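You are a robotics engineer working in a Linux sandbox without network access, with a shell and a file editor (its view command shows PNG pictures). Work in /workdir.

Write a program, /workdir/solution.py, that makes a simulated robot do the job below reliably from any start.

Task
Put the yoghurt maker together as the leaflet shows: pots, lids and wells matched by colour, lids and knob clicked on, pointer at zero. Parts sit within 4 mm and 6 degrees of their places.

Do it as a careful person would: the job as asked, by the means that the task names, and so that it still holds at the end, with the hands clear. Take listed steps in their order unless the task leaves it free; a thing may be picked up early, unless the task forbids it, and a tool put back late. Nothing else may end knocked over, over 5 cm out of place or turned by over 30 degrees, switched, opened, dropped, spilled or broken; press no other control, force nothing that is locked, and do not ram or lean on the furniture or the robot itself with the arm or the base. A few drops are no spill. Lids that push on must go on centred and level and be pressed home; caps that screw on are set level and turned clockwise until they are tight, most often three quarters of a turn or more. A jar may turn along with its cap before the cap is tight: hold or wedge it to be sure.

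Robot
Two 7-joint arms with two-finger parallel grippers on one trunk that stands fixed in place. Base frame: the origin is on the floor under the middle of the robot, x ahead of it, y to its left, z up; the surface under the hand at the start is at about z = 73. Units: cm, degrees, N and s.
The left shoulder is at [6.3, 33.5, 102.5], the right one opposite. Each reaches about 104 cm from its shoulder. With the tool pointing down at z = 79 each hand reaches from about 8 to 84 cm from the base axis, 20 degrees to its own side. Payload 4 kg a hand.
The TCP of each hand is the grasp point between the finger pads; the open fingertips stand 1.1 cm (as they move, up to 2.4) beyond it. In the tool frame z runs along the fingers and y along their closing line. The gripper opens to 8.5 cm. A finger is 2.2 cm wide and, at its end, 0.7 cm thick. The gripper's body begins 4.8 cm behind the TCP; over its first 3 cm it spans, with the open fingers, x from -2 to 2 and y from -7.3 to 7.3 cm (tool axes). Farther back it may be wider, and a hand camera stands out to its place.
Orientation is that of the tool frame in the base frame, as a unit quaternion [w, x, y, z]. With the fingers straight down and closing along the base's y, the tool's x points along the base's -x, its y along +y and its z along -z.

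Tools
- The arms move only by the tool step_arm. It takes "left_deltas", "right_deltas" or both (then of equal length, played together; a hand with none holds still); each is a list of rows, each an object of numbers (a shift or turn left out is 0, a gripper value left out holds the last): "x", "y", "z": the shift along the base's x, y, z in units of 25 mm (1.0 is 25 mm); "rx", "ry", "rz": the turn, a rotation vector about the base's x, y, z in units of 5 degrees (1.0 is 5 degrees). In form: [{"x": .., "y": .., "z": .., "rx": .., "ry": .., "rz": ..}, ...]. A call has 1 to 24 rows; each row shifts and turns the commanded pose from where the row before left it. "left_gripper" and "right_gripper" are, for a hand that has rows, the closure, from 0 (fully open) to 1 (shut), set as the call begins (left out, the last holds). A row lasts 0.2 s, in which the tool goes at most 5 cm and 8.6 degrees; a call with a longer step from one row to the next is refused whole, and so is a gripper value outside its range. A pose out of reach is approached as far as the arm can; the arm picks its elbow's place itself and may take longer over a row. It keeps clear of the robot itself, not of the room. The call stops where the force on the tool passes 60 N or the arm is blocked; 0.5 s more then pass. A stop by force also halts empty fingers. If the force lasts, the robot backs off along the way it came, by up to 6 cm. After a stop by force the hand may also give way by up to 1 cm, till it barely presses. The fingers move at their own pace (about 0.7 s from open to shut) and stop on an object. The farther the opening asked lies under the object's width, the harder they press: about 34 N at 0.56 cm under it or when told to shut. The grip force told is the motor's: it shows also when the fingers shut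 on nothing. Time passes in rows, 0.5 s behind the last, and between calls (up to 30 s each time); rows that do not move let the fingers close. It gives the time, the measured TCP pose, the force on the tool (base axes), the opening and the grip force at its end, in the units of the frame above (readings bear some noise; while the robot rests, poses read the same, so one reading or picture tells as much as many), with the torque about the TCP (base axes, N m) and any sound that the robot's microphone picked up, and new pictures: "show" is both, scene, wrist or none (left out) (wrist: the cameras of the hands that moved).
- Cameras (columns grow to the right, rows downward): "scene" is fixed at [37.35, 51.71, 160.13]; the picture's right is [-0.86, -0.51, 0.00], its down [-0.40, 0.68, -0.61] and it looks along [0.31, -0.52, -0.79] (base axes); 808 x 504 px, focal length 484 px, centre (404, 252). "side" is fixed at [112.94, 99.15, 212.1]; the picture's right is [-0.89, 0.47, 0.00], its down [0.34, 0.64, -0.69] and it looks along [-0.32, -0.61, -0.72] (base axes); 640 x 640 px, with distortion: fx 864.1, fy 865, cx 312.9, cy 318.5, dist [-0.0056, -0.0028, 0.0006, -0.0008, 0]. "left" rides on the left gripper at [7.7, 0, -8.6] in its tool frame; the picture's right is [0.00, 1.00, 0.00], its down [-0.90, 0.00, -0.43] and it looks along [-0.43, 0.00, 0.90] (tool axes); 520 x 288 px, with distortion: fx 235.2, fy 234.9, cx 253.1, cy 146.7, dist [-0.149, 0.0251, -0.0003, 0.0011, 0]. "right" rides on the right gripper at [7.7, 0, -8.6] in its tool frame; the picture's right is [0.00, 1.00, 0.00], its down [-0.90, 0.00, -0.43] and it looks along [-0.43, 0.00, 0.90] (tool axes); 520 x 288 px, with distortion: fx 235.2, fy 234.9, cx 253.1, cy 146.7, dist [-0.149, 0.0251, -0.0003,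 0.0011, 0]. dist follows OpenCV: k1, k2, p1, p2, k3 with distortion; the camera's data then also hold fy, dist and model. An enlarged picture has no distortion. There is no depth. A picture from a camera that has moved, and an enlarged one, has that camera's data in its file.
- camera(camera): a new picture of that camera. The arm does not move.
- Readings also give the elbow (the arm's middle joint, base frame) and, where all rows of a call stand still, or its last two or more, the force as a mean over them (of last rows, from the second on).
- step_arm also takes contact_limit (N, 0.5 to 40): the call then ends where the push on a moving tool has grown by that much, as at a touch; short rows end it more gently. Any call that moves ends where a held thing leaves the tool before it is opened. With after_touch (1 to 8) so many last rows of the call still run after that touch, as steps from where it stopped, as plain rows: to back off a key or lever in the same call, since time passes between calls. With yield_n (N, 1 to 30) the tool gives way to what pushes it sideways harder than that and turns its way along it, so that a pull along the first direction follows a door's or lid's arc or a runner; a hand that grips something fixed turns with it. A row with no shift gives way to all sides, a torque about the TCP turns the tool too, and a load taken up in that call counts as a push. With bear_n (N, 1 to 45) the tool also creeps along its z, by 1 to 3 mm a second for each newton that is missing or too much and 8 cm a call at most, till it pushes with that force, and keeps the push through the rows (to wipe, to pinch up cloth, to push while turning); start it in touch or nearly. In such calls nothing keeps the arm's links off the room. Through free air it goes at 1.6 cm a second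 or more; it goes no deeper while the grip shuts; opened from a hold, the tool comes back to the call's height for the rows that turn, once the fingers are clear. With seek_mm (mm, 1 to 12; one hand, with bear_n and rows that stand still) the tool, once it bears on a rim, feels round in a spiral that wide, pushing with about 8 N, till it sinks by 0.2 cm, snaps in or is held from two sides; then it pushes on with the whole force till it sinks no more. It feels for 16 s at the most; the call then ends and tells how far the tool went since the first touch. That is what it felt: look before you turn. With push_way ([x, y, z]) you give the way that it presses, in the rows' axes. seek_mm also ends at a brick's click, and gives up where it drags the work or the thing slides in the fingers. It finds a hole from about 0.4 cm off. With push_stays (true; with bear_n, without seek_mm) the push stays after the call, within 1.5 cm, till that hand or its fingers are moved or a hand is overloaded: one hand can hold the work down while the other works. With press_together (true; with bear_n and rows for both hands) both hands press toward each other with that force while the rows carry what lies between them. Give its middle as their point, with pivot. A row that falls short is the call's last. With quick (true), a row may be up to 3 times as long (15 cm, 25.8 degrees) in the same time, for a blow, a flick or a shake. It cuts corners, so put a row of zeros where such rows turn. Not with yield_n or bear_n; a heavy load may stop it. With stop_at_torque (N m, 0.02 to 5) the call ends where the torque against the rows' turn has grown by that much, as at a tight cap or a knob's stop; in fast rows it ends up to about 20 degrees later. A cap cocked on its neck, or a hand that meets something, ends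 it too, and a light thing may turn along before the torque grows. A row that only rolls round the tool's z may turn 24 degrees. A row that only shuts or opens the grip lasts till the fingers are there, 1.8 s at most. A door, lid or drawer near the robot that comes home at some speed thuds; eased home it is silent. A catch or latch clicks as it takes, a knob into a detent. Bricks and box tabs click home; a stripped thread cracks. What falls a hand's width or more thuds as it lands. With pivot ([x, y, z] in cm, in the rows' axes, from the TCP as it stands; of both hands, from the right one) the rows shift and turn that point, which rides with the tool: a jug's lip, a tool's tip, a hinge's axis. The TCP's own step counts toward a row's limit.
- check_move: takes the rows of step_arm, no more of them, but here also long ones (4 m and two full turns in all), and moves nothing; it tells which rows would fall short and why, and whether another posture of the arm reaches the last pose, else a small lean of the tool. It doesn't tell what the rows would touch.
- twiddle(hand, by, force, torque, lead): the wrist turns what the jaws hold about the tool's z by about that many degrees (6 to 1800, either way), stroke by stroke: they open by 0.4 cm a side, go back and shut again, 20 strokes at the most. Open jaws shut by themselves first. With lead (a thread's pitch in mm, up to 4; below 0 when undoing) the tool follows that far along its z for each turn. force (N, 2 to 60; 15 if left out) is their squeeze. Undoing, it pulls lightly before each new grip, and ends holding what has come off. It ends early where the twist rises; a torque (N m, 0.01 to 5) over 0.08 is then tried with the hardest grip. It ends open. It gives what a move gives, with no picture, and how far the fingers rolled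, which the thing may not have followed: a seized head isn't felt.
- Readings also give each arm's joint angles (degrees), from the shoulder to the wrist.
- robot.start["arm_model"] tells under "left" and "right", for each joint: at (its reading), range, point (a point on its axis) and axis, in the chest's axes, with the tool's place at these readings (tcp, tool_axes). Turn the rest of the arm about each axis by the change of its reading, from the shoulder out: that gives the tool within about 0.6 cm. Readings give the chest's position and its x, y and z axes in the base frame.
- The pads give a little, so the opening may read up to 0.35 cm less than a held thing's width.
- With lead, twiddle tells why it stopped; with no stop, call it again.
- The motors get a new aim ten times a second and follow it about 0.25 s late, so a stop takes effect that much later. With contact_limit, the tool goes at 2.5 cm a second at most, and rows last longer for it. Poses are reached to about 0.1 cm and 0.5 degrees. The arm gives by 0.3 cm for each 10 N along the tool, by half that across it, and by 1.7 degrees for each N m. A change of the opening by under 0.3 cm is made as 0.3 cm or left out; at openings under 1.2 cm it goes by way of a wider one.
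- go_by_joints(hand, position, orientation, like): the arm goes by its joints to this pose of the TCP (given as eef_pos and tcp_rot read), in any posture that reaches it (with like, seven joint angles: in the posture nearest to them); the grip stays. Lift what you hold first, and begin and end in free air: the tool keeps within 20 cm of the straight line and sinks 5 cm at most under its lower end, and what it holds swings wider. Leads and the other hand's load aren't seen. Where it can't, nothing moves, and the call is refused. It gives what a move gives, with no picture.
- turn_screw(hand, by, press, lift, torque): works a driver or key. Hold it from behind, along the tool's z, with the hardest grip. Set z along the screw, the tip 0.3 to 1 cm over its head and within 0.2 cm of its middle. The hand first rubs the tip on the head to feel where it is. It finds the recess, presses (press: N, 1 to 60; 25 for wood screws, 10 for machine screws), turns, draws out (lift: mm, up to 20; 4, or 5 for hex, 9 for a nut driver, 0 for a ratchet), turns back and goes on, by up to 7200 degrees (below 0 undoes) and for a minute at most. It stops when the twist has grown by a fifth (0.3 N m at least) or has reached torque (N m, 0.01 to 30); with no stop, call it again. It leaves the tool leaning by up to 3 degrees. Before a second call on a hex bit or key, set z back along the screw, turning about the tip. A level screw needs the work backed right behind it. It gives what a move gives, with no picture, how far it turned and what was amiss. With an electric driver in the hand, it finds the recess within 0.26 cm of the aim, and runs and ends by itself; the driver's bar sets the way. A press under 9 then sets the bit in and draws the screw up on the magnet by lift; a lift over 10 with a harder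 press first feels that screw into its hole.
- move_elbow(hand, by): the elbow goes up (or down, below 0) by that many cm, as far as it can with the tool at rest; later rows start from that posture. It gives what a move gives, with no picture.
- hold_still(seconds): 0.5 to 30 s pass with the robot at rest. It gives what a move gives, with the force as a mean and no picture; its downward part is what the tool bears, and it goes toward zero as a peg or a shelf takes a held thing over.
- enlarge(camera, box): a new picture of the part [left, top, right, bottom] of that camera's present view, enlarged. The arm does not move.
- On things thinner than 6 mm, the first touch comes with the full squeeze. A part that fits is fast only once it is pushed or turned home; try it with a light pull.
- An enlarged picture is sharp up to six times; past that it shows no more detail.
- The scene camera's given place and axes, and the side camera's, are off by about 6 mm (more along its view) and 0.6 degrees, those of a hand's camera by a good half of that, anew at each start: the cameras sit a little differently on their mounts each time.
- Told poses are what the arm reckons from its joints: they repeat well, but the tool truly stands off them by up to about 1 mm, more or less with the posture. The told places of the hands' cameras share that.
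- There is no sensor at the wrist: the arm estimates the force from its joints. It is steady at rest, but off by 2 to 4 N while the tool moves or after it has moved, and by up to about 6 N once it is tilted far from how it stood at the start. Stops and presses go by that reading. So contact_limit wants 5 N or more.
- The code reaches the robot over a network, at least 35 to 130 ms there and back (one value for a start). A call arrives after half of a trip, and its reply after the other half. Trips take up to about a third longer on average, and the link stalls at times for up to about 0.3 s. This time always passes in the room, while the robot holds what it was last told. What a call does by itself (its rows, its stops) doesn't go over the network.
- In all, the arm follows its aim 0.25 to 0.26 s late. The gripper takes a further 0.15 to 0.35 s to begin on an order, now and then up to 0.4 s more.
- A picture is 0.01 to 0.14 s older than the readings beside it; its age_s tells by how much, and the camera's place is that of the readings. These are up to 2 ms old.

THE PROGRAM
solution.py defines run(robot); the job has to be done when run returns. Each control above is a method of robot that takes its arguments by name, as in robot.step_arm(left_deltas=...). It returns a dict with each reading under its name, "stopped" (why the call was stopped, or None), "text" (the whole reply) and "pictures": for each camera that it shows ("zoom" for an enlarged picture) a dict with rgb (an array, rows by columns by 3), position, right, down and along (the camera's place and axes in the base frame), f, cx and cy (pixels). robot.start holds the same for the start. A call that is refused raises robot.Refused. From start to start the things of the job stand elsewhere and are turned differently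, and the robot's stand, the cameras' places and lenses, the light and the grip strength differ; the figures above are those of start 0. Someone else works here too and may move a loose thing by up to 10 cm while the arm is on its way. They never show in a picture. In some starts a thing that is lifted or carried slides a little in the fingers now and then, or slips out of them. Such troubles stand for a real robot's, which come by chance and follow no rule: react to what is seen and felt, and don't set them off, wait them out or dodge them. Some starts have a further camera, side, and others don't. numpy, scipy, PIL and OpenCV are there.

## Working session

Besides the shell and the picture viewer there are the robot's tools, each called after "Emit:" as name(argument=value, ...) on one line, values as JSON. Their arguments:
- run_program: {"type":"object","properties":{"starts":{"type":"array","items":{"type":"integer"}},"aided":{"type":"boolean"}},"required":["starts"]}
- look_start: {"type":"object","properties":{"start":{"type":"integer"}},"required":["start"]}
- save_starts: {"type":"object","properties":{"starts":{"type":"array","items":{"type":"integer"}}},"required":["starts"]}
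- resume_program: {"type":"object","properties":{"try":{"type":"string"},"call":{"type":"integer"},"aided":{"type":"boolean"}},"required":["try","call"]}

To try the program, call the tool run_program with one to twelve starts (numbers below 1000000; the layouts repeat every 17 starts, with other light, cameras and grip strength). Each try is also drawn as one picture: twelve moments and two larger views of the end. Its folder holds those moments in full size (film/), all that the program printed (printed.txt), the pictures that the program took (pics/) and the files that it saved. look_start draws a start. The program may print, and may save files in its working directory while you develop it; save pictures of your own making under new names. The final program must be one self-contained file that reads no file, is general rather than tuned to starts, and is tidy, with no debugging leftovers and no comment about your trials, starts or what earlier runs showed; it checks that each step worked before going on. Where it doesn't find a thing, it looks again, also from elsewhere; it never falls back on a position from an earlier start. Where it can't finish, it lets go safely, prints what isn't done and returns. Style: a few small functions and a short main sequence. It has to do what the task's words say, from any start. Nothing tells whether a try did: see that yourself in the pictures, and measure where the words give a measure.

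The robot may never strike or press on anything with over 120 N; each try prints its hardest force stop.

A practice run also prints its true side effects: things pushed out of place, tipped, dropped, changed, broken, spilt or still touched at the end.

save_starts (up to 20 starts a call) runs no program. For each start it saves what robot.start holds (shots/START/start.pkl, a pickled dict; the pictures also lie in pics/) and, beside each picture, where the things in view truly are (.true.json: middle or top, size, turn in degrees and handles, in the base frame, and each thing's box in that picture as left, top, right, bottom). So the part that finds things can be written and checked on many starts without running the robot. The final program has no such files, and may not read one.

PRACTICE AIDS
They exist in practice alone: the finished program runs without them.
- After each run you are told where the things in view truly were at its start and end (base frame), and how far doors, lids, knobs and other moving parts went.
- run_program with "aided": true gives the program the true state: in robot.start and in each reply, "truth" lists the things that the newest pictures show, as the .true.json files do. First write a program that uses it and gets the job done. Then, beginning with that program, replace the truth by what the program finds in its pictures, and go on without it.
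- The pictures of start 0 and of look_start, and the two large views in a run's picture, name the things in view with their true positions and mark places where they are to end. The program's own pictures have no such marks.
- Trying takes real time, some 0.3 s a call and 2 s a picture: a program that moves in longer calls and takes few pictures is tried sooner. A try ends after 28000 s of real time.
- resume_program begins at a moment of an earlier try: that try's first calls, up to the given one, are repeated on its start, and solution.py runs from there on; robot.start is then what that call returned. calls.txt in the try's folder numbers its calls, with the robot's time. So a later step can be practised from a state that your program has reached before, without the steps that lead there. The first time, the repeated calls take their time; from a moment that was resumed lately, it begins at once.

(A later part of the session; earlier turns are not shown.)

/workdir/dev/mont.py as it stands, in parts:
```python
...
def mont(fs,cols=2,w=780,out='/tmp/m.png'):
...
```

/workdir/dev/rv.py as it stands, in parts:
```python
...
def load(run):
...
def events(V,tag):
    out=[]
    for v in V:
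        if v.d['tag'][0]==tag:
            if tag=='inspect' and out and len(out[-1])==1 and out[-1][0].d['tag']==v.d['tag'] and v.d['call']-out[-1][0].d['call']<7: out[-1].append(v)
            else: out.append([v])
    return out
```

```bash
cd /workdir && cat src/f_steps.py src/z_debug.py dev/build.sh
```

```text
# ---------------------------------------------------------------- the steps

def scan(bench, arm):
    """Pictures of this arm's side of the table; after setbacks they are taken from elsewhere."""
    bench.use(arm)
    arm.rise()
    arm.grip(8.5)
    views, side, shift = [], np.sign(arm.shoulder[1]), bench.random.uniform(0, min(3 * bench.doubt, 6), 3)
    for x, y, lean in ((46, 40, 0), (61, 40, 25), (61, 20, 25), (61, 0, 25), (46, 0, 10), (46, 20, 0)):
        arm.travel(pose(shift * [1, -side, 0] + (x, side * y, 104), frame(heading(0) * lean, 5 * side * shift[2])), 3)
        views.append(arm.look())
    return views


def learn_maker(bench):
    """Finds the maker and tunes both hand cameras on its wells; gives the pictures of the table."""
    table, found = [], []
    for arm in bench.arms:
        views = scan(bench, arm)
        table += views
        maker, close = find_maker(table), []
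        centre = maker[:3, 3]
        out, reach = bearing(centre - arm.shoulder), np.linalg.norm((centre - arm.shoulder)[:2])
        for aside, roll, distance in ((-20, -45, 22), (0, -85, 11), (0, 85, 11), (20, 45, 22)):
            axes = frame(heading(out) * np.interp(reach, [40, 85], [0, 40]) + heading(out + 90) * aside, out + roll)
            arm.travel(pose(centre - distance * axes[:, 2], axes), 3)
            close.append(arm.look(centre, 10))
        found.append(calibrate(arm, maker, views + close))
    bench.maker = pose(np.mean(found, 0)[:3, 3]) @ spin(bearing(np.mean(found, 0)[:3, 0]))
    return table


def recheck_maker(bench):
    """Notes where the maker stands if it has been shifted; gives the pictures of the table."""
    views = [view for arm in sorted(bench.arms, key=lambda arm: arm is not bench.busy) for view in scan(bench, arm)]
    with contextlib.suppress(Setback):
        maker = find_maker(views)
        if np.linalg.norm((maker - bench.maker) @ [*SHAFT, 1]) > .3:
            bench.maker = maker
    return views


def survey(bench):
    """Looks over the whole table and finds the maker and all parts that aren't seated yet."""
    views = learn_maker(bench) if bench.maker is None else recheck_maker(bench)
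    x, y, _ = np.moveaxis(local(bench.maker, GRID), -1, 0)
    region, options = (x > EDGE - 2) & (np.abs(y) < -WALL) & ((x < LEAFLET[0] + 3) | (y < 0) | (y > 30)), []
    for part in bench.parts:
        if part.done or part.clicked:
            part.pose = bench.seats(part)[0]
            continue
        for match, T in [*part.search(views, region), (.3, part.pose)]:
            if match > .2 and T is not None:
                misses = sum(np.linalg.norm(T[:3, 3] - spot) < 2 for spot in part.misses)
                options.append(((match + .15 * isinstance(part, Lid)) / 2 ** misses, part, T))
        part.pose = None
    for _, part, T in sorted(options, key=score, reverse=True):
        if part.pose is None and not any(part.clashes(T, other) for other in bench.parts):
            part.pose = T


def inspect(bench, part):
    """Looks closely at the part from two sides and renews its pose."""
    if part.pose is None:
        raise Setback('it is not in sight')
    arm, tools = bench.plan_looks(part)
    bench.use(arm)
    views = []
    for tool in sorted(tools, key=arm.miss):
        arm.travel(tool, 2)
        if arm.width < 8:
            arm.grip(8.5)
        views.append(arm.look(part.pose[:3, 3], 16 if isinstance(part, Cover) else 1.5 * part.radius + 2.5))
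    match, T = part.measure(views)
    if match < .3:
        part.lose('it is not where it was')
    part.pose = T


def pick(bench, arm, part, tool):
    """Takes a last look from just above the part and grips it."""
    bench.use(arm)
    arm.travel(tool, .4)
    arm.grip(part.opening)
    hover = raised(tool, 3.3 + part.half)
    if arm.lower(hover):
        raise Setback('something is in the way')
    arm.settle(hover, .2)
    view = arm.look(part.pose[:3, 3], part.radius + 3)
    match, T = part.fit_edges(part.pose, [view], basis_in(part.pose, np.eye(3)[:2]))
    if match < .3 - .1 * bench.doubt or np.linalg.norm((T - part.pose)[:3, 3]) > .7:
        part.lose('it has moved')
    if arm.lower(tool) and arm.miss(tool) > .5:
        raise Setback('the fingers met something')
    arm.settle(tool, .15)
    arm.grip(0)
    if abs(arm.width - 2 * part.radius + .05) > .35:
        arm.grip(part.opening)
        part.lose('the grip missed it')
    held = np.linalg.inv(arm.pose) @ part.pose
    axis = held[:3, 2]
    arm.held = pose(held[:3, 3] * [1, 0, 1], swing(axis, axis * [1, 0, 1]) @ held[:3, :3])
    arm.part, arm.clicked = part, part.clicked


def let_go(arm):
    part = arm.part
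    part.pose = arm.pose @ arm.held
    arm.grip(part.opening)
    arm.rise()
    part.clicked = arm.clicked and part.snaps


def click_on(arm):
    """Presses the held part home, if it is one that clicks, and lets go."""
    for force in (25, 28):
        if arm.part.snaps and not arm.clicked:
            arm.press(force)
    let_go(arm)


def seat(bench, arm):
    """Lowers the held part into its seat and feels for the seat where it catches."""
    part, tool = arm.part, bench.plan_place(arm, bench.seats(arm.part))
    arm.travel(tool, .3)
    if not arm.lower(raised(tool, 3)):
        arm.settle(raised(tool, 3))
        if not arm.lower(raised(tool, -1.5)):
            if part.under:
                part.under.done = False
            raise Setback('there is nothing under it')
    for options in ({}, {'seek_mm': 6}, {'seek_mm': 6}):
        if part.slack < (arm.pose - tool)[2, 3] < 2.6 and not arm.clicked:
            arm.press(10, **options)
    if (arm.pose - tool)[2, 3] > part.slack + .3 and not arm.clicked:
        raise Setback('it does not go into its seat')
    click_on(arm)


def set_aside(bench, arm):
    """Sets the held part down on a free spot, upright if the grip allows."""
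    rests, costs = bench.rests(arm.part)
    tool = bench.plan_place(arm, rests @ np.linalg.inv(square_up(arm.held, np.eye(3)[1])) @ arm.held, costs)
    arm.travel(tool, .3)
    arm.lower(raised(tool, -1))
    if (arm.pose - tool)[2, 3] > 1:
        raise Setback('the spot is not free')
    let_go(arm)


def transfer(bench, part):
    """Takes the part to its seat, or first to a spot where it can be gripped better."""
    arm, tool, direct = bench.plan_grip(part, bench.seats(part)[0])
    pick(bench, arm, part, tool)
    (seat if direct else set_aside)(bench, arm)


def dial(bench, knob, twist):
    """Turns the knob on its shaft toward zero."""
    goal = knob.pose @ spin(np.clip(-twist, -45, 45))
    arm, tool, _ = bench.plan_grip(knob, goal)
    pick(bench, arm, knob, tool)
    arm.move(goal @ np.linalg.inv(arm.held))
    click_on(arm)


def press_home(bench, part):
    """Presses a part that lies on its seat home with the shut fingertips; tells whether it clicked."""
    options = []
    for arm, slant in itertools.product(bench.arms, (0, -15, 15, -30, 30)):
        axes = turn([0, slant, 0]) @ FLIP[:3, :3]
        tools = part.pose @ spins(30) @ pose(part.half * UP - axes @ [np.sign(slant), 0, finger_reach(0)], axes)
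        costs = bench.cost(arm, tools, part) + abs(slant) / 3
        options.append((costs.min(), arm, tools[costs.argmin()]))
    _, arm, tool = min(options, key=score)
    bench.use(arm)
    arm.travel(tool, .15)
    arm.grip(0)
    arm.clicked = False
    arm.lower(raised(tool, -1), stride=.2)
    if abs((arm.pose - tool)[2, 3]) > .8:
        raise Setback('the fingertips did not meet it')
    for force in (30, 40, 40):
        if not arm.clicked:
            arm.press(force)
    arm.rise()
    part.clicked = arm.clicked
    return part.clicked


def recover(bench):
    """Frees the hands: sets down what they hold, if need be right where they are."""
    for arm in bench.arms:
        for _ in range(3):
            with contextlib.suppress(Setback):
                if arm.part:
                    set_aside(bench, arm)
        with contextlib.suppress(Setback, arm.robot.Refused):
            if arm.part:
                arm.lower(raised(arm.pose, TABLE - arm.pose[2, 3]))
                let_go(arm)
            arm.rise()
            arm.unwind()


def advance(bench, part):
    """Looks at the part and takes it a step nearer to its seat; it is done once a look shows it seated."""
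    inspect(bench, part)
    placed, twist = bench.misfit(part)
    if placed and abs(twist) < 4 and part.clicked == part.snaps:
        part.pose, part.done, bench.doubt = bench.seats(part)[0], True, 0
    elif placed and abs(twist) >= 4 and part.snaps:
        dial(bench, part, twist)
    elif part.clicked:
        raise Setback('it is not seen where it clicked')
    elif not (placed and part.snaps and press_home(bench, part)):
        transfer(bench, part)


def run(robot):
    bench, rounds, lost = Bench(robot), collections.Counter(), True
    while (part := next((part for part in bench.parts if not part.done), None)) and rounds[part] < 12:
        rounds[part] += 1
        try:
            if lost or part.pose is None:
                survey(bench)
            lost = False
            advance(bench, part)
        except (Setback, robot.Refused) as reason:
            print(f'{part.name}: {reason}; looking again')
            lost, bench.doubt = True, bench.doubt + 1
            recover(bench)
    for arm in bench.arms:
        arm.move(arm.home)
    missing = [part.name for part in bench.parts if not part.done]
    print('Not done: ' + ', '.join(missing) if missing else 'The yoghurt maker is put together.')


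# ======================= dev logging =======================
import pickle as _pk, time as _time, traceback as _tb
_L = dict(views=[], events=[], truth=[], out=[], tag='start', clock=0, ncall=0, T={})
_NAMES = {'pot': 'yoghurt pot', 'lid': 'pot lid', 'knob': 'timer knob', 'cover': 'clear cover'}
_print = print
_DROP = 0
_RNG = np.random.default_rng()
def _say(*a):
    _L['out'].append(f"[{_L['ncall']:3d} {_L['clock']:5.0f}] " + ' '.join(str(x) for x in a))
def print(*a):
    _say('PRINT', *a); (_DROP and 'again' in a[0]) or _print(*a); _L['n'] = _L.get('n', 0) + 1
    if _DROP and 'bench' in _L:
        b = _L['bench']; p = next((p for p in b.parts if not p.done), None)
        if p and b.doubt >= 4:
            _say('GIVEUP', p.name, [t for t in _L['truth'] if t['name'] == _NAMES[type(p).__name__.lower()]][:0]); raise RuntimeError('gave up')
    elif _L['n'] > 9: raise RuntimeError('too many')
def _r(v, n=2): return np.round(np.asarray(v, float), n).tolist()
def _err(part, T):
    c = T[:3, 3] - (4.4 * T[:3, 2] if isinstance(part, Cover) else 0)
    ts = [t for t in _L['truth'] if t['name'] == _NAMES[type(part).__name__.lower()]]
    if not ts: return f'at {_r(c,1)} tilt {angle(T[:3,2],UP):.0f}'
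    t = min(ts, key=lambda t: np.linalg.norm(c - t['centre']))
    s = f"at {_r(c,1)} err {_r(c - t['centre'])} tilt {angle(T[:3,2],UP):.1f}/{t['tilt']}"
    if isinstance(part, Knob): s += f" yawerr {wrap(bearing(T[:3,0]) - t['yaw'] - 180):.1f}"
    if isinstance(part, Cover): s += f" yawerr {wrap(2 * (bearing(T[:3,1]) - t['yaw'])) / 2:.1f}"
    return s
class _Robot:
    def __init__(s, robot): s._r, s.start, s.Refused = robot, robot.start, robot.Refused
    def __getattr__(s, name):
        f = getattr(s._r, name)
        def call(**k):
            _L['ncall'] += 1
            if name == 'step_arm' and _DROP and _L['tag'][0] == 'seat' and _L.get('drop') is not None and 'contact_limit' not in k and 'bear_n' not in k:
                h = 'left' if 'left_deltas' in k else 'right'; rows = k[h + '_deltas']
                if _L['drop'] < len(rows):
                    n = _L['drop']; _L['drop'] = None
                    if n: f(**{h + '_deltas': rows[:n]})
                    r = f(**{h + '_deltas': rows[n:n + 3], h + '_gripper': .1}); _say('DROP', _L['tag'][1], r[h + '_eef_pos'], r['text'].count('thud'))
                    k = {h + '_deltas': [{}], h + '_gripper': 1.0}
                else: _L['drop'] -= len(rows)
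            r = f(**k); _L['clock'] = r.get('clock', _L['clock'])
            if r.get('pictures') and 'truth' in r: _L['truth'] = r['truth']
            if name in ('move_elbow', 'go_by_joints'): _L.setdefault('moves', []).append(f"{_L['ncall']} {name} {k['hand']} {r[k['hand'] + '_joint angles']}")
            if name == 'step_arm':
                h = 'left' if 'left_deltas' in k else 'right'
                heard = [l for l in r['text'].splitlines() if l.startswith('heard') or 'since the first touch' in l]
                _L.setdefault('moves', []).append(f"{_L['ncall']} {_L['clock']:.0f} {_L['tag']} {h} {r[h + '_eef_pos']} J {r[h + '_joint angles']} n {len(k[h + '_deltas'])}")
                if r['stopped'] or heard or 'bear_n' in k:
                    _say('     ', h, {a: b for a, b in k.items() if a in ('bear_n', 'contact_limit', 'seek_mm')}, r[h + '_eef_pos'], 'w', r[h + '_grip_width'], 'F', _r(r[h + '_contact_force'], 0), heard, (r['stopped'] or '').split(': ')[-1][:40])
            return r
        return call
_look = Arm.look
def _look2(self, target=None, size=0):
    v = _look(self, target, size)
    _L['views'].append(dict(v.picture, tag=_L['tag'], hand=self.name, P=self.pose[:3, 3], R=self.pose[:3, :3], w=self.width, truth=_L['truth'], mount=self.mount, white=self.white, target=target, call=_L['ncall'], held=self.held if self.part else None,
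                            poses={p.name: p.pose for p in _L['bench'].parts}, maker=_L['bench'].maker))
    return v
Arm.look = _look2
_binit = Bench.__init__
def _binit2(self, robot):
    _binit(self, robot); _L['bench'] = self
Bench.__init__ = _binit2
def _wrapm(cls, name):
    f = getattr(cls, name)
    def g(self, *a):
        r = f(self, *a); _L['best'] = max(_L.get('best', 0), r[0]); return r
    setattr(cls, name, g)
_wrapm(Part, 'refine'); _wrapm(Cover, 'refine')
def _wrapf(cls):
    f = cls.fit_edges
    def g(self, T, *a):
        r = f(self, T, *a)
        if _L['tag'][0] == 'pick': _L['best'] = r[0]; _L['shift'] = _r((r[1] - T)[:2, 3])
        return r
    cls.fit_edges = g
_wrapf(Part); _wrapf(Pot)
def _wrap(name, after):
    f = globals()[name]
    def g(*a):
        part = next((x for x in a if isinstance(x, Part)), None) or next((x.part for x in a if isinstance(x, Arm)), None)
        old = _L['tag']; _L['tag'] = (name, part.name if part else None); _L['best'] = 0; t = _time.process_time()
        arm = next((x for x in a if isinstance(x, Arm)), None); before = arm.held if arm else None
        if name == 'seat': _L['drop'] = int(_RNG.integers(1, 13)) if _RNG.uniform() < _DROP and not _L['bench'].doubt else None
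        try: r = f(*a)
        except Exception as e:
            _say(name, part.name if part else '', 'RAISED', repr(e), f"best {_L['best']:.2f}"); raise
        finally: _L['tag'] = old
        _say(name, part.name if part else '', after(part, arm, before, r), f"best {_L['best']:.2f} cpu {_time.process_time() - t:.1f}")
        return r
    globals()[name] = g
_wrap('learn_maker', lambda p, a, b, r: f"maker {_r(_L['bench'].maker[:3,3])} yaw {bearing(_L['bench'].maker[:3,0]):.2f} mounts {[_r(x.mount[:3,3]) for x in _L['bench'].arms]}")
_wrap('survey', lambda p, a, b, r: '; '.join(f"{q.name} {None if q.pose is None else (_r(q.pose[:3,3],1), round(float(angle(q.pose[:3,2],UP))))}" for q in _L['bench'].parts if not q.done) + f" maker {_r(_L['bench'].maker[:3,3])}")
_wrap('inspect', lambda p, a, b, r: _err(p, p.pose) + f" seat {_r(p.pose[:3,3] - _L['bench'].seats(p)[0][:3,3]) if np.linalg.norm(p.pose[:3,3] - _L['bench'].seats(p)[0][:3,3]) < 3 else ''}")
_wrap('pick', lambda p, a, b, r: _err(p, p.pose) + f" w {a.width} shift {_L.get('shift')}")
for _n in ('seat', 'set_aside', 'press_home', 'dial'): _wrap(_n, lambda p, a, b, r: f"{_r(p.pose[:3,3] - _L['bench'].seats(p)[0][:3,3])} clicked {p.clicked}")
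_pg = Bench.plan_grip
def _pg2(self, part, goal):
    t = _time.process_time(); arm, tool, direct = _pg(self, part, goal); lean, yaw = lean_and_yaw(tool)
    _say('plan', part.name, arm.name, 'direct' if direct else 'ASIDE', 'lean', _r(lean[:2], 0), 'yaw', round(float(yaw)), f'cpu {_time.process_time() - t:.1f}')
    return arm, tool, direct
Bench.plan_grip = _pg2
_run = run
def run(robot):
    try: _run(_Robot(robot))
    except Exception: _say(_tb.format_exc()); _print(_tb.format_exc()[-600:])
    finally:
        open('log.txt', 'w').write('\n'.join(_L['out']) + '\n')
        open('moves.txt', 'w').write('\n'.join(_L.get('moves', [])) + '\n')
        for v in _L['views']: v['rgb'] = cv2.imencode('.png', v['rgb'])[1]
        _pk.dump(_L['views'], open('views.pkl', 'wb'))
#!/bin/sh
# build.sh [final | drop P]
cd /workdir
if [ "$1" = final ]; then cat src/[a-y]_*.py > solution.py; else cat src/[a-z]_*.py > solution.py; fi
if [ "$1" = drop ]; then sed -i "s/^_DROP = 0/_DROP = $2/" solution.py; fi
python -c "import ast;ast.parse(open('solution.py').read())" && wc -l solution.py
```

```bash
cd /workdir && ls runs | tail -5; ls runs/024* ; cat dev/lg.py; python dev/lg.py 024 'DROP|PRINT|GIVEUP' | cut -c1-200
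```

```text
024_start40
024_start43
024_start45
024_start49
024_start50
runs/024_start35:
calls.txt
film
film.png
log.txt
moves.txt
pics
printed.txt
solution.py
views.pkl

runs/024_start36:
calls.txt
film
film.png
log.txt
moves.txt
pics
printed.txt
solution.py
views.pkl

runs/024_start39:
calls.txt
film
film.png
log.txt
moves.txt
pics
printed.txt
solution.py
views.pkl

runs/024_start40:
calls.txt
film
film.png
log.txt
moves.txt
pics
printed.txt
solution.py
views.pkl

runs/024_start43:
calls.txt
film
film.png
log.txt
moves.txt
pics
printed.txt
solution.py
views.pkl

runs/024_start45:
calls.txt
film
film.png
log.txt
moves.txt
pics
printed.txt
solution.py
views.pkl

runs/024_start49:
calls.txt
film
film.png
log.txt
moves.txt
pics
printed.txt
solution.py
views.pkl

runs/024_start50:
calls.txt
film
film.png
log.txt
moves.txt
pics
printed.txt
solution.py
views.pkl
import sys,re,glob
# lg.py RUN [pattern]: compact view of the logs of one run_program call
import numpy as np
for d in sorted(glob.glob(f'/workdir/runs/{sys.argv[1]}*')):
    try: L=open(d+'/log.txt').read().splitlines()
    except Exception: print(d,'no log'); continue
    print('==',d.split('/')[-1],L[-1][:60])
    for l in L:
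        show=False
        if len(sys.argv)>2: show=re.search(sys.argv[2],l)
        else:
            if re.search('RAISED|ASIDE|set_aside|press_home|blocked|Error|File|pop|thud|fell|left the',l): show=True
            if 'survey' in l and 'None' in l: show=True; l=l[:14]+' survey missing '+str(re.findall(r'([a-z ]+) None',l))
            m=re.search(r'best (\d\.\d+)',l)
            if m and re.search('inspect|pick',l) and float(m.group(1))<.42: show=True
            if re.search(r'\] (inspect|pick|check_grip)',l):
                for e in re.findall(r'err (\[.*?\]) tilt ([\d.]+)/(\d+)',l):
                    if np.abs(eval(e[0])).max()>.3 or abs(float(e[1])-float(e[2]))>5: show=True
                for e in re.findall(r'yawerr (-?[\d.]+)',l):
                    if abs(float(e))>2.5: show=True
        if show: print(re.sub(r' cpu [\d.]+','',l)[:250])
    print('   seeks',sum('seek_mm' in l for l in L),'snaps',sum('snap' in l for l in L))
== 024_start35 [622  1059] PRINT The yoghurt maker is put together.
[ 55   104] PRINT green pot: it has moved; looking again
[214   375] DROP red lid [56.18, 18.78, 88.92] 0
[214   379] PRINT red lid: it slipped out of the fingers; looking again
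[327   574] DROP blue pot [56.42, -14.39, 91.52] 1
[327   578] PRINT blue pot: it slipped out of the fingers; looking again
[463   800] DROP knob [45.89, 6.59, 89.29] 1
[463   804] PRINT knob: it slipped out of the fingers; looking again
[529   902] DROP cover [55.91, 18.73, 98.92] 0
[529   906] PRINT cover: it slipped out of the fingers; looking again
[567   952] PRINT cover: the fingers met something; looking again
[622  1059] PRINT The yoghurt maker is put together.
   seeks 3 snaps 7
== 024_start36 
[ 82   143] DROP yellow pot [53.81, -30.55, 91.52] 0
[ 82   147] PRINT yellow pot: it slipped out of the fingers; looking again
[144   247] DROP red pot [62.69, -38.64, 91.46] 1
[144   251] PRINT red pot: it slipped out of the fingers; looking again
[184   316] PRINT red pot: it slipped out of the fingers; looking again
[273   470] DROP yellow lid [51.61, -17.96, 88.96] 0
[273   475] PRINT yellow lid: it slipped out of the fingers; looking again
[338   579] DROP red lid [54.16, 1.06, 88.94] 1
[338   582] PRINT red lid: it slipped out of the fingers; looking again
[449   763] DROP blue pot [49.63, -1.53, 91.64] 0
[449   767] PRINT blue pot: it slipped out of the fingers; looking again
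[476   793] PRINT blue pot: it is not in sight; looking again
[503   826] PRINT blue pot: it is not in sight; looking again
[530   860] PRINT blue pot: it is not in sight; looking again
[557   894] PRINT blue pot: it is not in sight; looking again
[557   894] GIVEUP blue pot []
    _say('GIVEUP', p.name, [t for t in _L['truth'] if t['name'] == _NAMES[type(p).__name__.lower()]][:0]); raise RuntimeError('gave up')
   seeks 0 snaps 3
== 024_start39 
[ 83   152] DROP yellow pot [59.26, -29.06, 91.54] 1
[ 83   156] PRINT yellow pot: it slipped out of the fingers; looking again
[170   309] DROP green lid [61.27, -5.37, 89.07] 0
[170   314] PRINT green lid: it slipped out of the fingers; looking again
[202   366] PRINT green lid: the fingers find no room around it; looking again
[234   415] PRINT green lid: the fingers find no room around it; looking again
[267   470] PRINT green lid: the fingers find no room around it; looking again
[299   521] PRINT green lid: the fingers find no room around it; looking again
[299   521] GIVEUP green lid []
    _say('GIVEUP', p.name, [t for t in _L['truth'] if t['name'] == _NAMES[type(p).__name__.lower()]][:0]); raise RuntimeError('gave up')
   seeks 1 snaps 0
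== 024_start40 
[102   185] DROP red pot [64.67, -23.17, 91.66] 0
[102   189] PRINT red pot: it slipped out of the fingers; looking again
[163   293] DROP green lid [45.03, -18.35, 89.0] 0
[163   297] PRINT green lid: it slipped out of the fingers; looking again
[321   556] DROP blue pot [51.42, -14.47, 91.54] 1
[321   561] PRINT blue pot: it slipped out of the fingers; looking again
[383   658] DROP purple lid [43.15, -31.2, 89.05] 1
[383   663] PRINT purple lid: it slipped out of the fingers; looking again
[449   768] DROP orange lid [49.49, 5.49, 88.84] 0
[449   772] PRINT orange lid: it slipped out of the fingers; looking again
[481   813] PRINT orange lid: it is not where it was; looking again
[515   858] PRINT orange lid: the fingers find no room around it; looking again
[548   900] PRINT orange lid: the fingers find no room around it; looking again
[581   943] PRINT orange lid: the fingers find no room around it; looking again
[581   943] GIVEUP orange lid []
    _say('GIVEUP', p.name, [t for t in _L['truth'] if t['name'] == _NAMES[type(p).__name__.lower()]][:0]); raise RuntimeError('gave up')
   seeks 0 snaps 4
== 024_start43 [637  1038] PRINT The yoghurt maker is put together.
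[103   187] DROP red pot [71.43, -40.65, 91.62] 1
[103   192] PRINT red pot: it slipped out of the fingers; looking again
[255   435] DROP purple pot [49.67, -17.48, 91.65] 0
[255   439] PRINT purple pot: it slipped out of the fingers; looking again
[339   577] DROP blue pot [51.45, -29.63, 91.52] 1
[339   581] PRINT blue pot: it slipped out of the fingers; looking again
[377   634] PRINT blue pot: it has moved; looking again
[442   737] DROP purple lid [41.49, -46.61, 89.08] 1
[442   741] PRINT purple lid: it slipped out of the fingers; looking again
[509   837] DROP orange lid [62.03, 9.6, 89.11] 1
[509   842] PRINT orange lid: it slipped out of the fingers; looking again
[637  1038] PRINT The yoghurt maker is put together.
   seeks 0 snaps 7
== 024_start45 
[161   298] DROP green lid [55.06, -10.18, 88.89] 0
[161   302] PRINT green lid: it slipped out of the fingers; looking again
[192   352] PRINT green lid: the fingers find no room around it; looking again
[224   404] PRINT green lid: the fingers find no room around it; looking again
[256   456] PRINT green lid: the fingers find no room around it; looking again
[289   510] PRINT green lid: the fingers find no room around it; looking again
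[289   510] GIVEUP green lid []
    _say('GIVEUP', p.name, [t for t in _L['truth'] if t['name'] == _NAMES[type(p).__name__.lower()]][:0]); raise RuntimeError('gave up')
   seeks 0 snaps 0
== 024_start49 
[ 56   107] DROP green pot [57.34, 2.49, 91.45] 1
[ 56   112] PRINT green pot: it slipped out of the fingers; looking again
[154   285] PRINT red pot: it has moved; looking again
[254   482] DROP green lid [46.91, -10.46, 88.91] 1
[254   485] PRINT green lid: it slipped out of the fingers; looking again
[286   538] PRINT green lid: the fingers find no room around it; looking again
[318   589] PRINT green lid: the fingers find no room around it; looking again
[351   640] PRINT green lid: the fingers find no room around it; looking again
[384   690] PRINT green lid: the fingers find no room around it; looking again
[384   690] GIVEUP green lid []
    _say('GIVEUP', p.name, [t for t in _L['truth'] if t['name'] == _NAMES[type(p).__name__.lower()]][:0]); raise RuntimeError('gave up')
   seeks 0 snaps 0
== 024_start50 
[ 82   148] DROP yellow pot [51.59, -31.47, 91.54] 0
[ 82   152] PRINT yellow pot: it slipped out of the fingers; looking again
[168   296] DROP green lid [53.97, -6.98, 89.02] 0
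[168   300] PRINT green lid: it slipped out of the fingers; looking again
[354   725] PRINT green lid: it does not go into its seat; looking again
[392   788] PRINT green lid: the fingers find no room around it; looking again
[437   890] PRINT green lid: it does not go into its seat; looking again
[476   952] PRINT green lid: the fingers find no room around it; looking again
[476   952] GIVEUP green lid []
    _say('GIVEUP', p.name, [t for t in _L['truth'] if t['name'] == _NAMES[type(p).__name__.lower()]][:0]); raise RuntimeError('gave up')
   seeks 11 snaps 0
```

```bash
cd /workdir; cat dev/rv.py dev/viz.py dev/mont.py dev/mock.py
```

```text
from off import *
import cv2
def load(run):
    L=pickle.load(open(f'/workdir/runs/{run}/views.pkl','rb'))
    arms={'left':FA(),'right':FA()}; V=[]
    for v in L:
        v['rgb']=cv2.imdecode(v['rgb'],1); w=mk(arms,v); w.d=v; V.append(w)
    for h,a in arms.items():
        last=[v for v in L if v['hand']==h]
        if last: a.mount,a.white=last[-1]['mount'],last[-1]['white']
    return arms,V
PARTS={p.name:p for p in leaflet_order()}
NAMES={'Pot':'yoghurt pot','Lid':'pot lid','Knob':'timer knob','Cover':'clear cover'}
def truth_near(v,part,c):
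    ts=[t for t in v.d['truth'] if t['name']==NAMES[type(part).__name__]]
    return min(ts,key=lambda t:np.linalg.norm(c-t['centre'])) if ts else None
def events(V,tag):
    out=[]
    for v in V:
        if v.d['tag'][0]==tag:
            if tag=='inspect' and out and len(out[-1])==1 and out[-1][0].d['tag']==v.d['tag'] and v.d['call']-out[-1][0].d['call']<7: out[-1].append(v)
            else: out.append([v])
    return out
from off import *; from mont import mont
def crop(v,T,outline,paint=None,size=6,px=200,c=None):
    c=T[:3,3] if c is None else c
    uv=v.project(c); r=np.linalg.norm(v.project(c+size*v.pose[:3,0])-uv); k=px/2/r
    M=np.array([[k,0,px/2-k*uv[0]],[0,k,px/2-k*uv[1]]])
    if paint:
        v.sample(paint,np.zeros((1,3))); m=v.maps[(paint,*v.arm.white)]; im=np.dstack([np.nan_to_num(m,nan=.3).clip(0,1)*255]*3).astype('u1')
    else: im=v.picture['rgb']
    im=cv2.warpAffine(im,M,(px,px),flags=cv2.INTER_LINEAR)
    pts=outline(T,v.pose[:3,3])[0]
    for p in v.project(pts)*k+M[:,2]:
        if np.abs(p).max()<1e4: cv2.circle(im,tuple(np.round(p*16).astype(int)),14,(255,0,255),-1,cv2.LINE_AA,4)
    return im
import sys
from PIL import Image, ImageDraw
def mont(fs,cols=2,w=780,out='/tmp/m.png'):
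    ims=[Image.open(f).convert('RGB') if isinstance(f,str) else Image.fromarray(f) for f in fs]
    ims=[im.resize((w,int(im.height*w/im.width)),Image.LANCZOS) for im in ims]
    h=max(im.height for im in ims); rows=(len(ims)+cols-1)//cols
    W=Image.new('RGB',(w*cols,h*rows))
    for j,im in enumerate(ims):
        if isinstance(fs[j],str): ImageDraw.Draw(im).text((3,3),'/'.join(fs[j].split('/')[-3:]),fill=(255,0,255))
        W.paste(im,((j%cols)*w,(j//cols)*h))
    W.save(out)
if __name__=='__main__': mont(sys.argv[3:],int(sys.argv[1]),int(sys.argv[2]))
# logic-only smoke test of the built solution.py: kinematic robot, stubbed seeing, random troubles
import sys,os,pickle,numpy as np; sys.path.insert(0,'/workdir/dev'); sys.path.insert(0,'/workdir'); os.chdir('/tmp')
import solution as S; from solution import *
from builtins import print
import plantest
class Rob:
    class Refused(Exception): pass
    def __init__(s,i,seed):
        s.start=pickle.load(open(f'/workdir/shots/{i}/start.pkl','rb')); s.r={k:v for k,v in s.start.items() if k!='pictures'}; s.r.update(stopped=None,text=''); s.rng=np.random.default_rng(seed)
        t=plantest.bench(i); s.maker=t.maker; s.true={p.name:p.pose for p in t.parts}; s.P={p.name:p for p in t.parts}; s.held=None; s.snapped=set()
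    def T(s,h): return pose(s.r[h+'_eef_pos'],Rotation.from_quat(np.roll(s.r[h+'_tcp_rot'],-1)).as_matrix())
    def step_arm(s,contact_limit=None,bear_n=None,**k):
        h='left' if 'left_deltas' in k else 'right'; T=s.T(h); s.r.update(stopped=None,text='')
        near=min(s.true,key=lambda n:np.linalg.norm(s.true[n][:3,3]-T[:3,3]-1.5*T[:3,2])); p=s.P[near]
        if h+'_gripper' in k:
            w=8.5*(1-k[h+'_gripper']); s.held=None
            if w==0 and np.linalg.norm(local(T,s.true[near][:3,3]))<4: w=2*p.radius; s.held=(h,near,np.linalg.inv(T)@s.true[near])
            s.r[h+'_grip_width']=w
        assert 1<=len(k[h+'_deltas'])<=24
        for row in k[h+'_deltas']:
            d=np.array([row.get(a,0) for a in ('x','y','z','rx','ry','rz')]); assert np.linalg.norm(d[:3])<=2 and np.linalg.norm(d[3:])<=1.72
            T=pose(T[:3,3]+2.5*d[:3],turn(5*d[3:])@T[:3,:3])
            if s.held and s.held[0]==h:
                n=s.held[1]; X=s.true[n]=T@s.held[2]; seat=s.maker@s.P[n].seat
                floor=seat[2,3] if np.linalg.norm((X-seat)[:2,3])<2 else -9
                if X[2,3]<floor and contact_limit:
                    T=raised(T,floor-X[2,3]); s.true[n]=T@s.held[2]; s.r['stopped']='touch'
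                    if n=='knob' and s.rng.uniform()<.7: s.true[n]=s.true[n]@spin(s.rng.uniform(-70,70)); s.held=(h,n,np.linalg.inv(T)@s.true[n])
                    break
            elif contact_limit and s.r[h+'_grip_width']==0 and T[2,3]<s.true[near][2,3]+p.half+2.4: s.r['stopped']='touch'; break
        if bear_n and bear_n>20 and s.rng.uniform()<.5: s.r['text']='heard: a snap'
        s.r[h+'_eef_pos']=T[:3,3].tolist(); s.r[h+'_tcp_rot']=np.roll(Rotation.from_matrix(T[:3,:3]).as_quat(),1).tolist()
        s.r[h+'_joint angles']=[0,15,0,90,0,-5 if s.rng.uniform()<.3 else 75,0]
        return dict(s.r,clock=0)
    def move_elbow(s,**k): return dict(s.r)
    def go_by_joints(s,hand,position,orientation,like): s.r[hand+'_eef_pos'],s.r[hand+'_tcp_rot']=position,orientation; return dict(s.r)
    def camera(s,camera): return dict(pictures=s.start['pictures'])
    def enlarge(s,camera,box): return dict(pictures=dict(zoom=s.start['pictures'][camera]))
for seed in range(int(sys.argv[1]),int(sys.argv[2])):
    rob=Rob(seed%17,seed); ok=lambda:.6 if rob.rng.uniform()>.04 else .1
    S.find_maker=lambda v:rob.maker; S.calibrate=lambda a,m,v:m
    for c in (Part,Pot,Knob,Cover):
        c.search=lambda p,v,r:[(np.float64(ok()),rob.true[p.name])]; c.measure=lambda p,v:(ok(),rob.true[p.name]); c.fit_edges=lambda p,T,v,b:(ok(),T)
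    if hasattr(S,'_L'): S._L.update(n=0,out=[],views=[])
    print('==',seed); S.run(rob)
    if hasattr(S,'_L'): print({k:sum(f'] {k}' in l for l in S._L['out']) for k in ('dial','press_home','set_aside')})
```

```bash
cd /workdir && ls runs/024_start39/film runs/024_start39/pics | head -40; cat > dev/lastv.py <<'E'
import sys; from rv import *; from mont import mont
ims=[]
for run in sys.argv[1:]:
    arms,V=load(run); ev=events(V,'inspect')
    for v in ev[-1]: ims.append(cv2.resize(v.picture['rgb'],(380,380)))
mont(ims,4,380)
E
cd dev && OMP_NUM_THREADS=1 python lastv.py 024_start39 024_start40 024_start45 024_start49 024_start50 024_start36
```

```text
runs/024_start39/film:
00_0s.png
01_23s.png
02_44s.png
03_89s.png
04_117s.png
05_143s.png
06_179s.png
07_231s.png
08_288s.png
09_362s.png
10_435s.png
11_521s.png

runs/024_start39/pics:
000_left.json
000_left.png
000_right.json
000_right.png
000_scene.json
000_scene.png
000_side.json
000_side.png
006_right.json
006_right.png
008_right.json
008_right.png
010_right.json
010_right.png
013_right.json
013_right.png
015_right.json
015_right.png
017_right.json
017_right.png
020_zoom.json
020_zoom.png
022_zoom.json
022_zoom.png
026_zoom.json
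```

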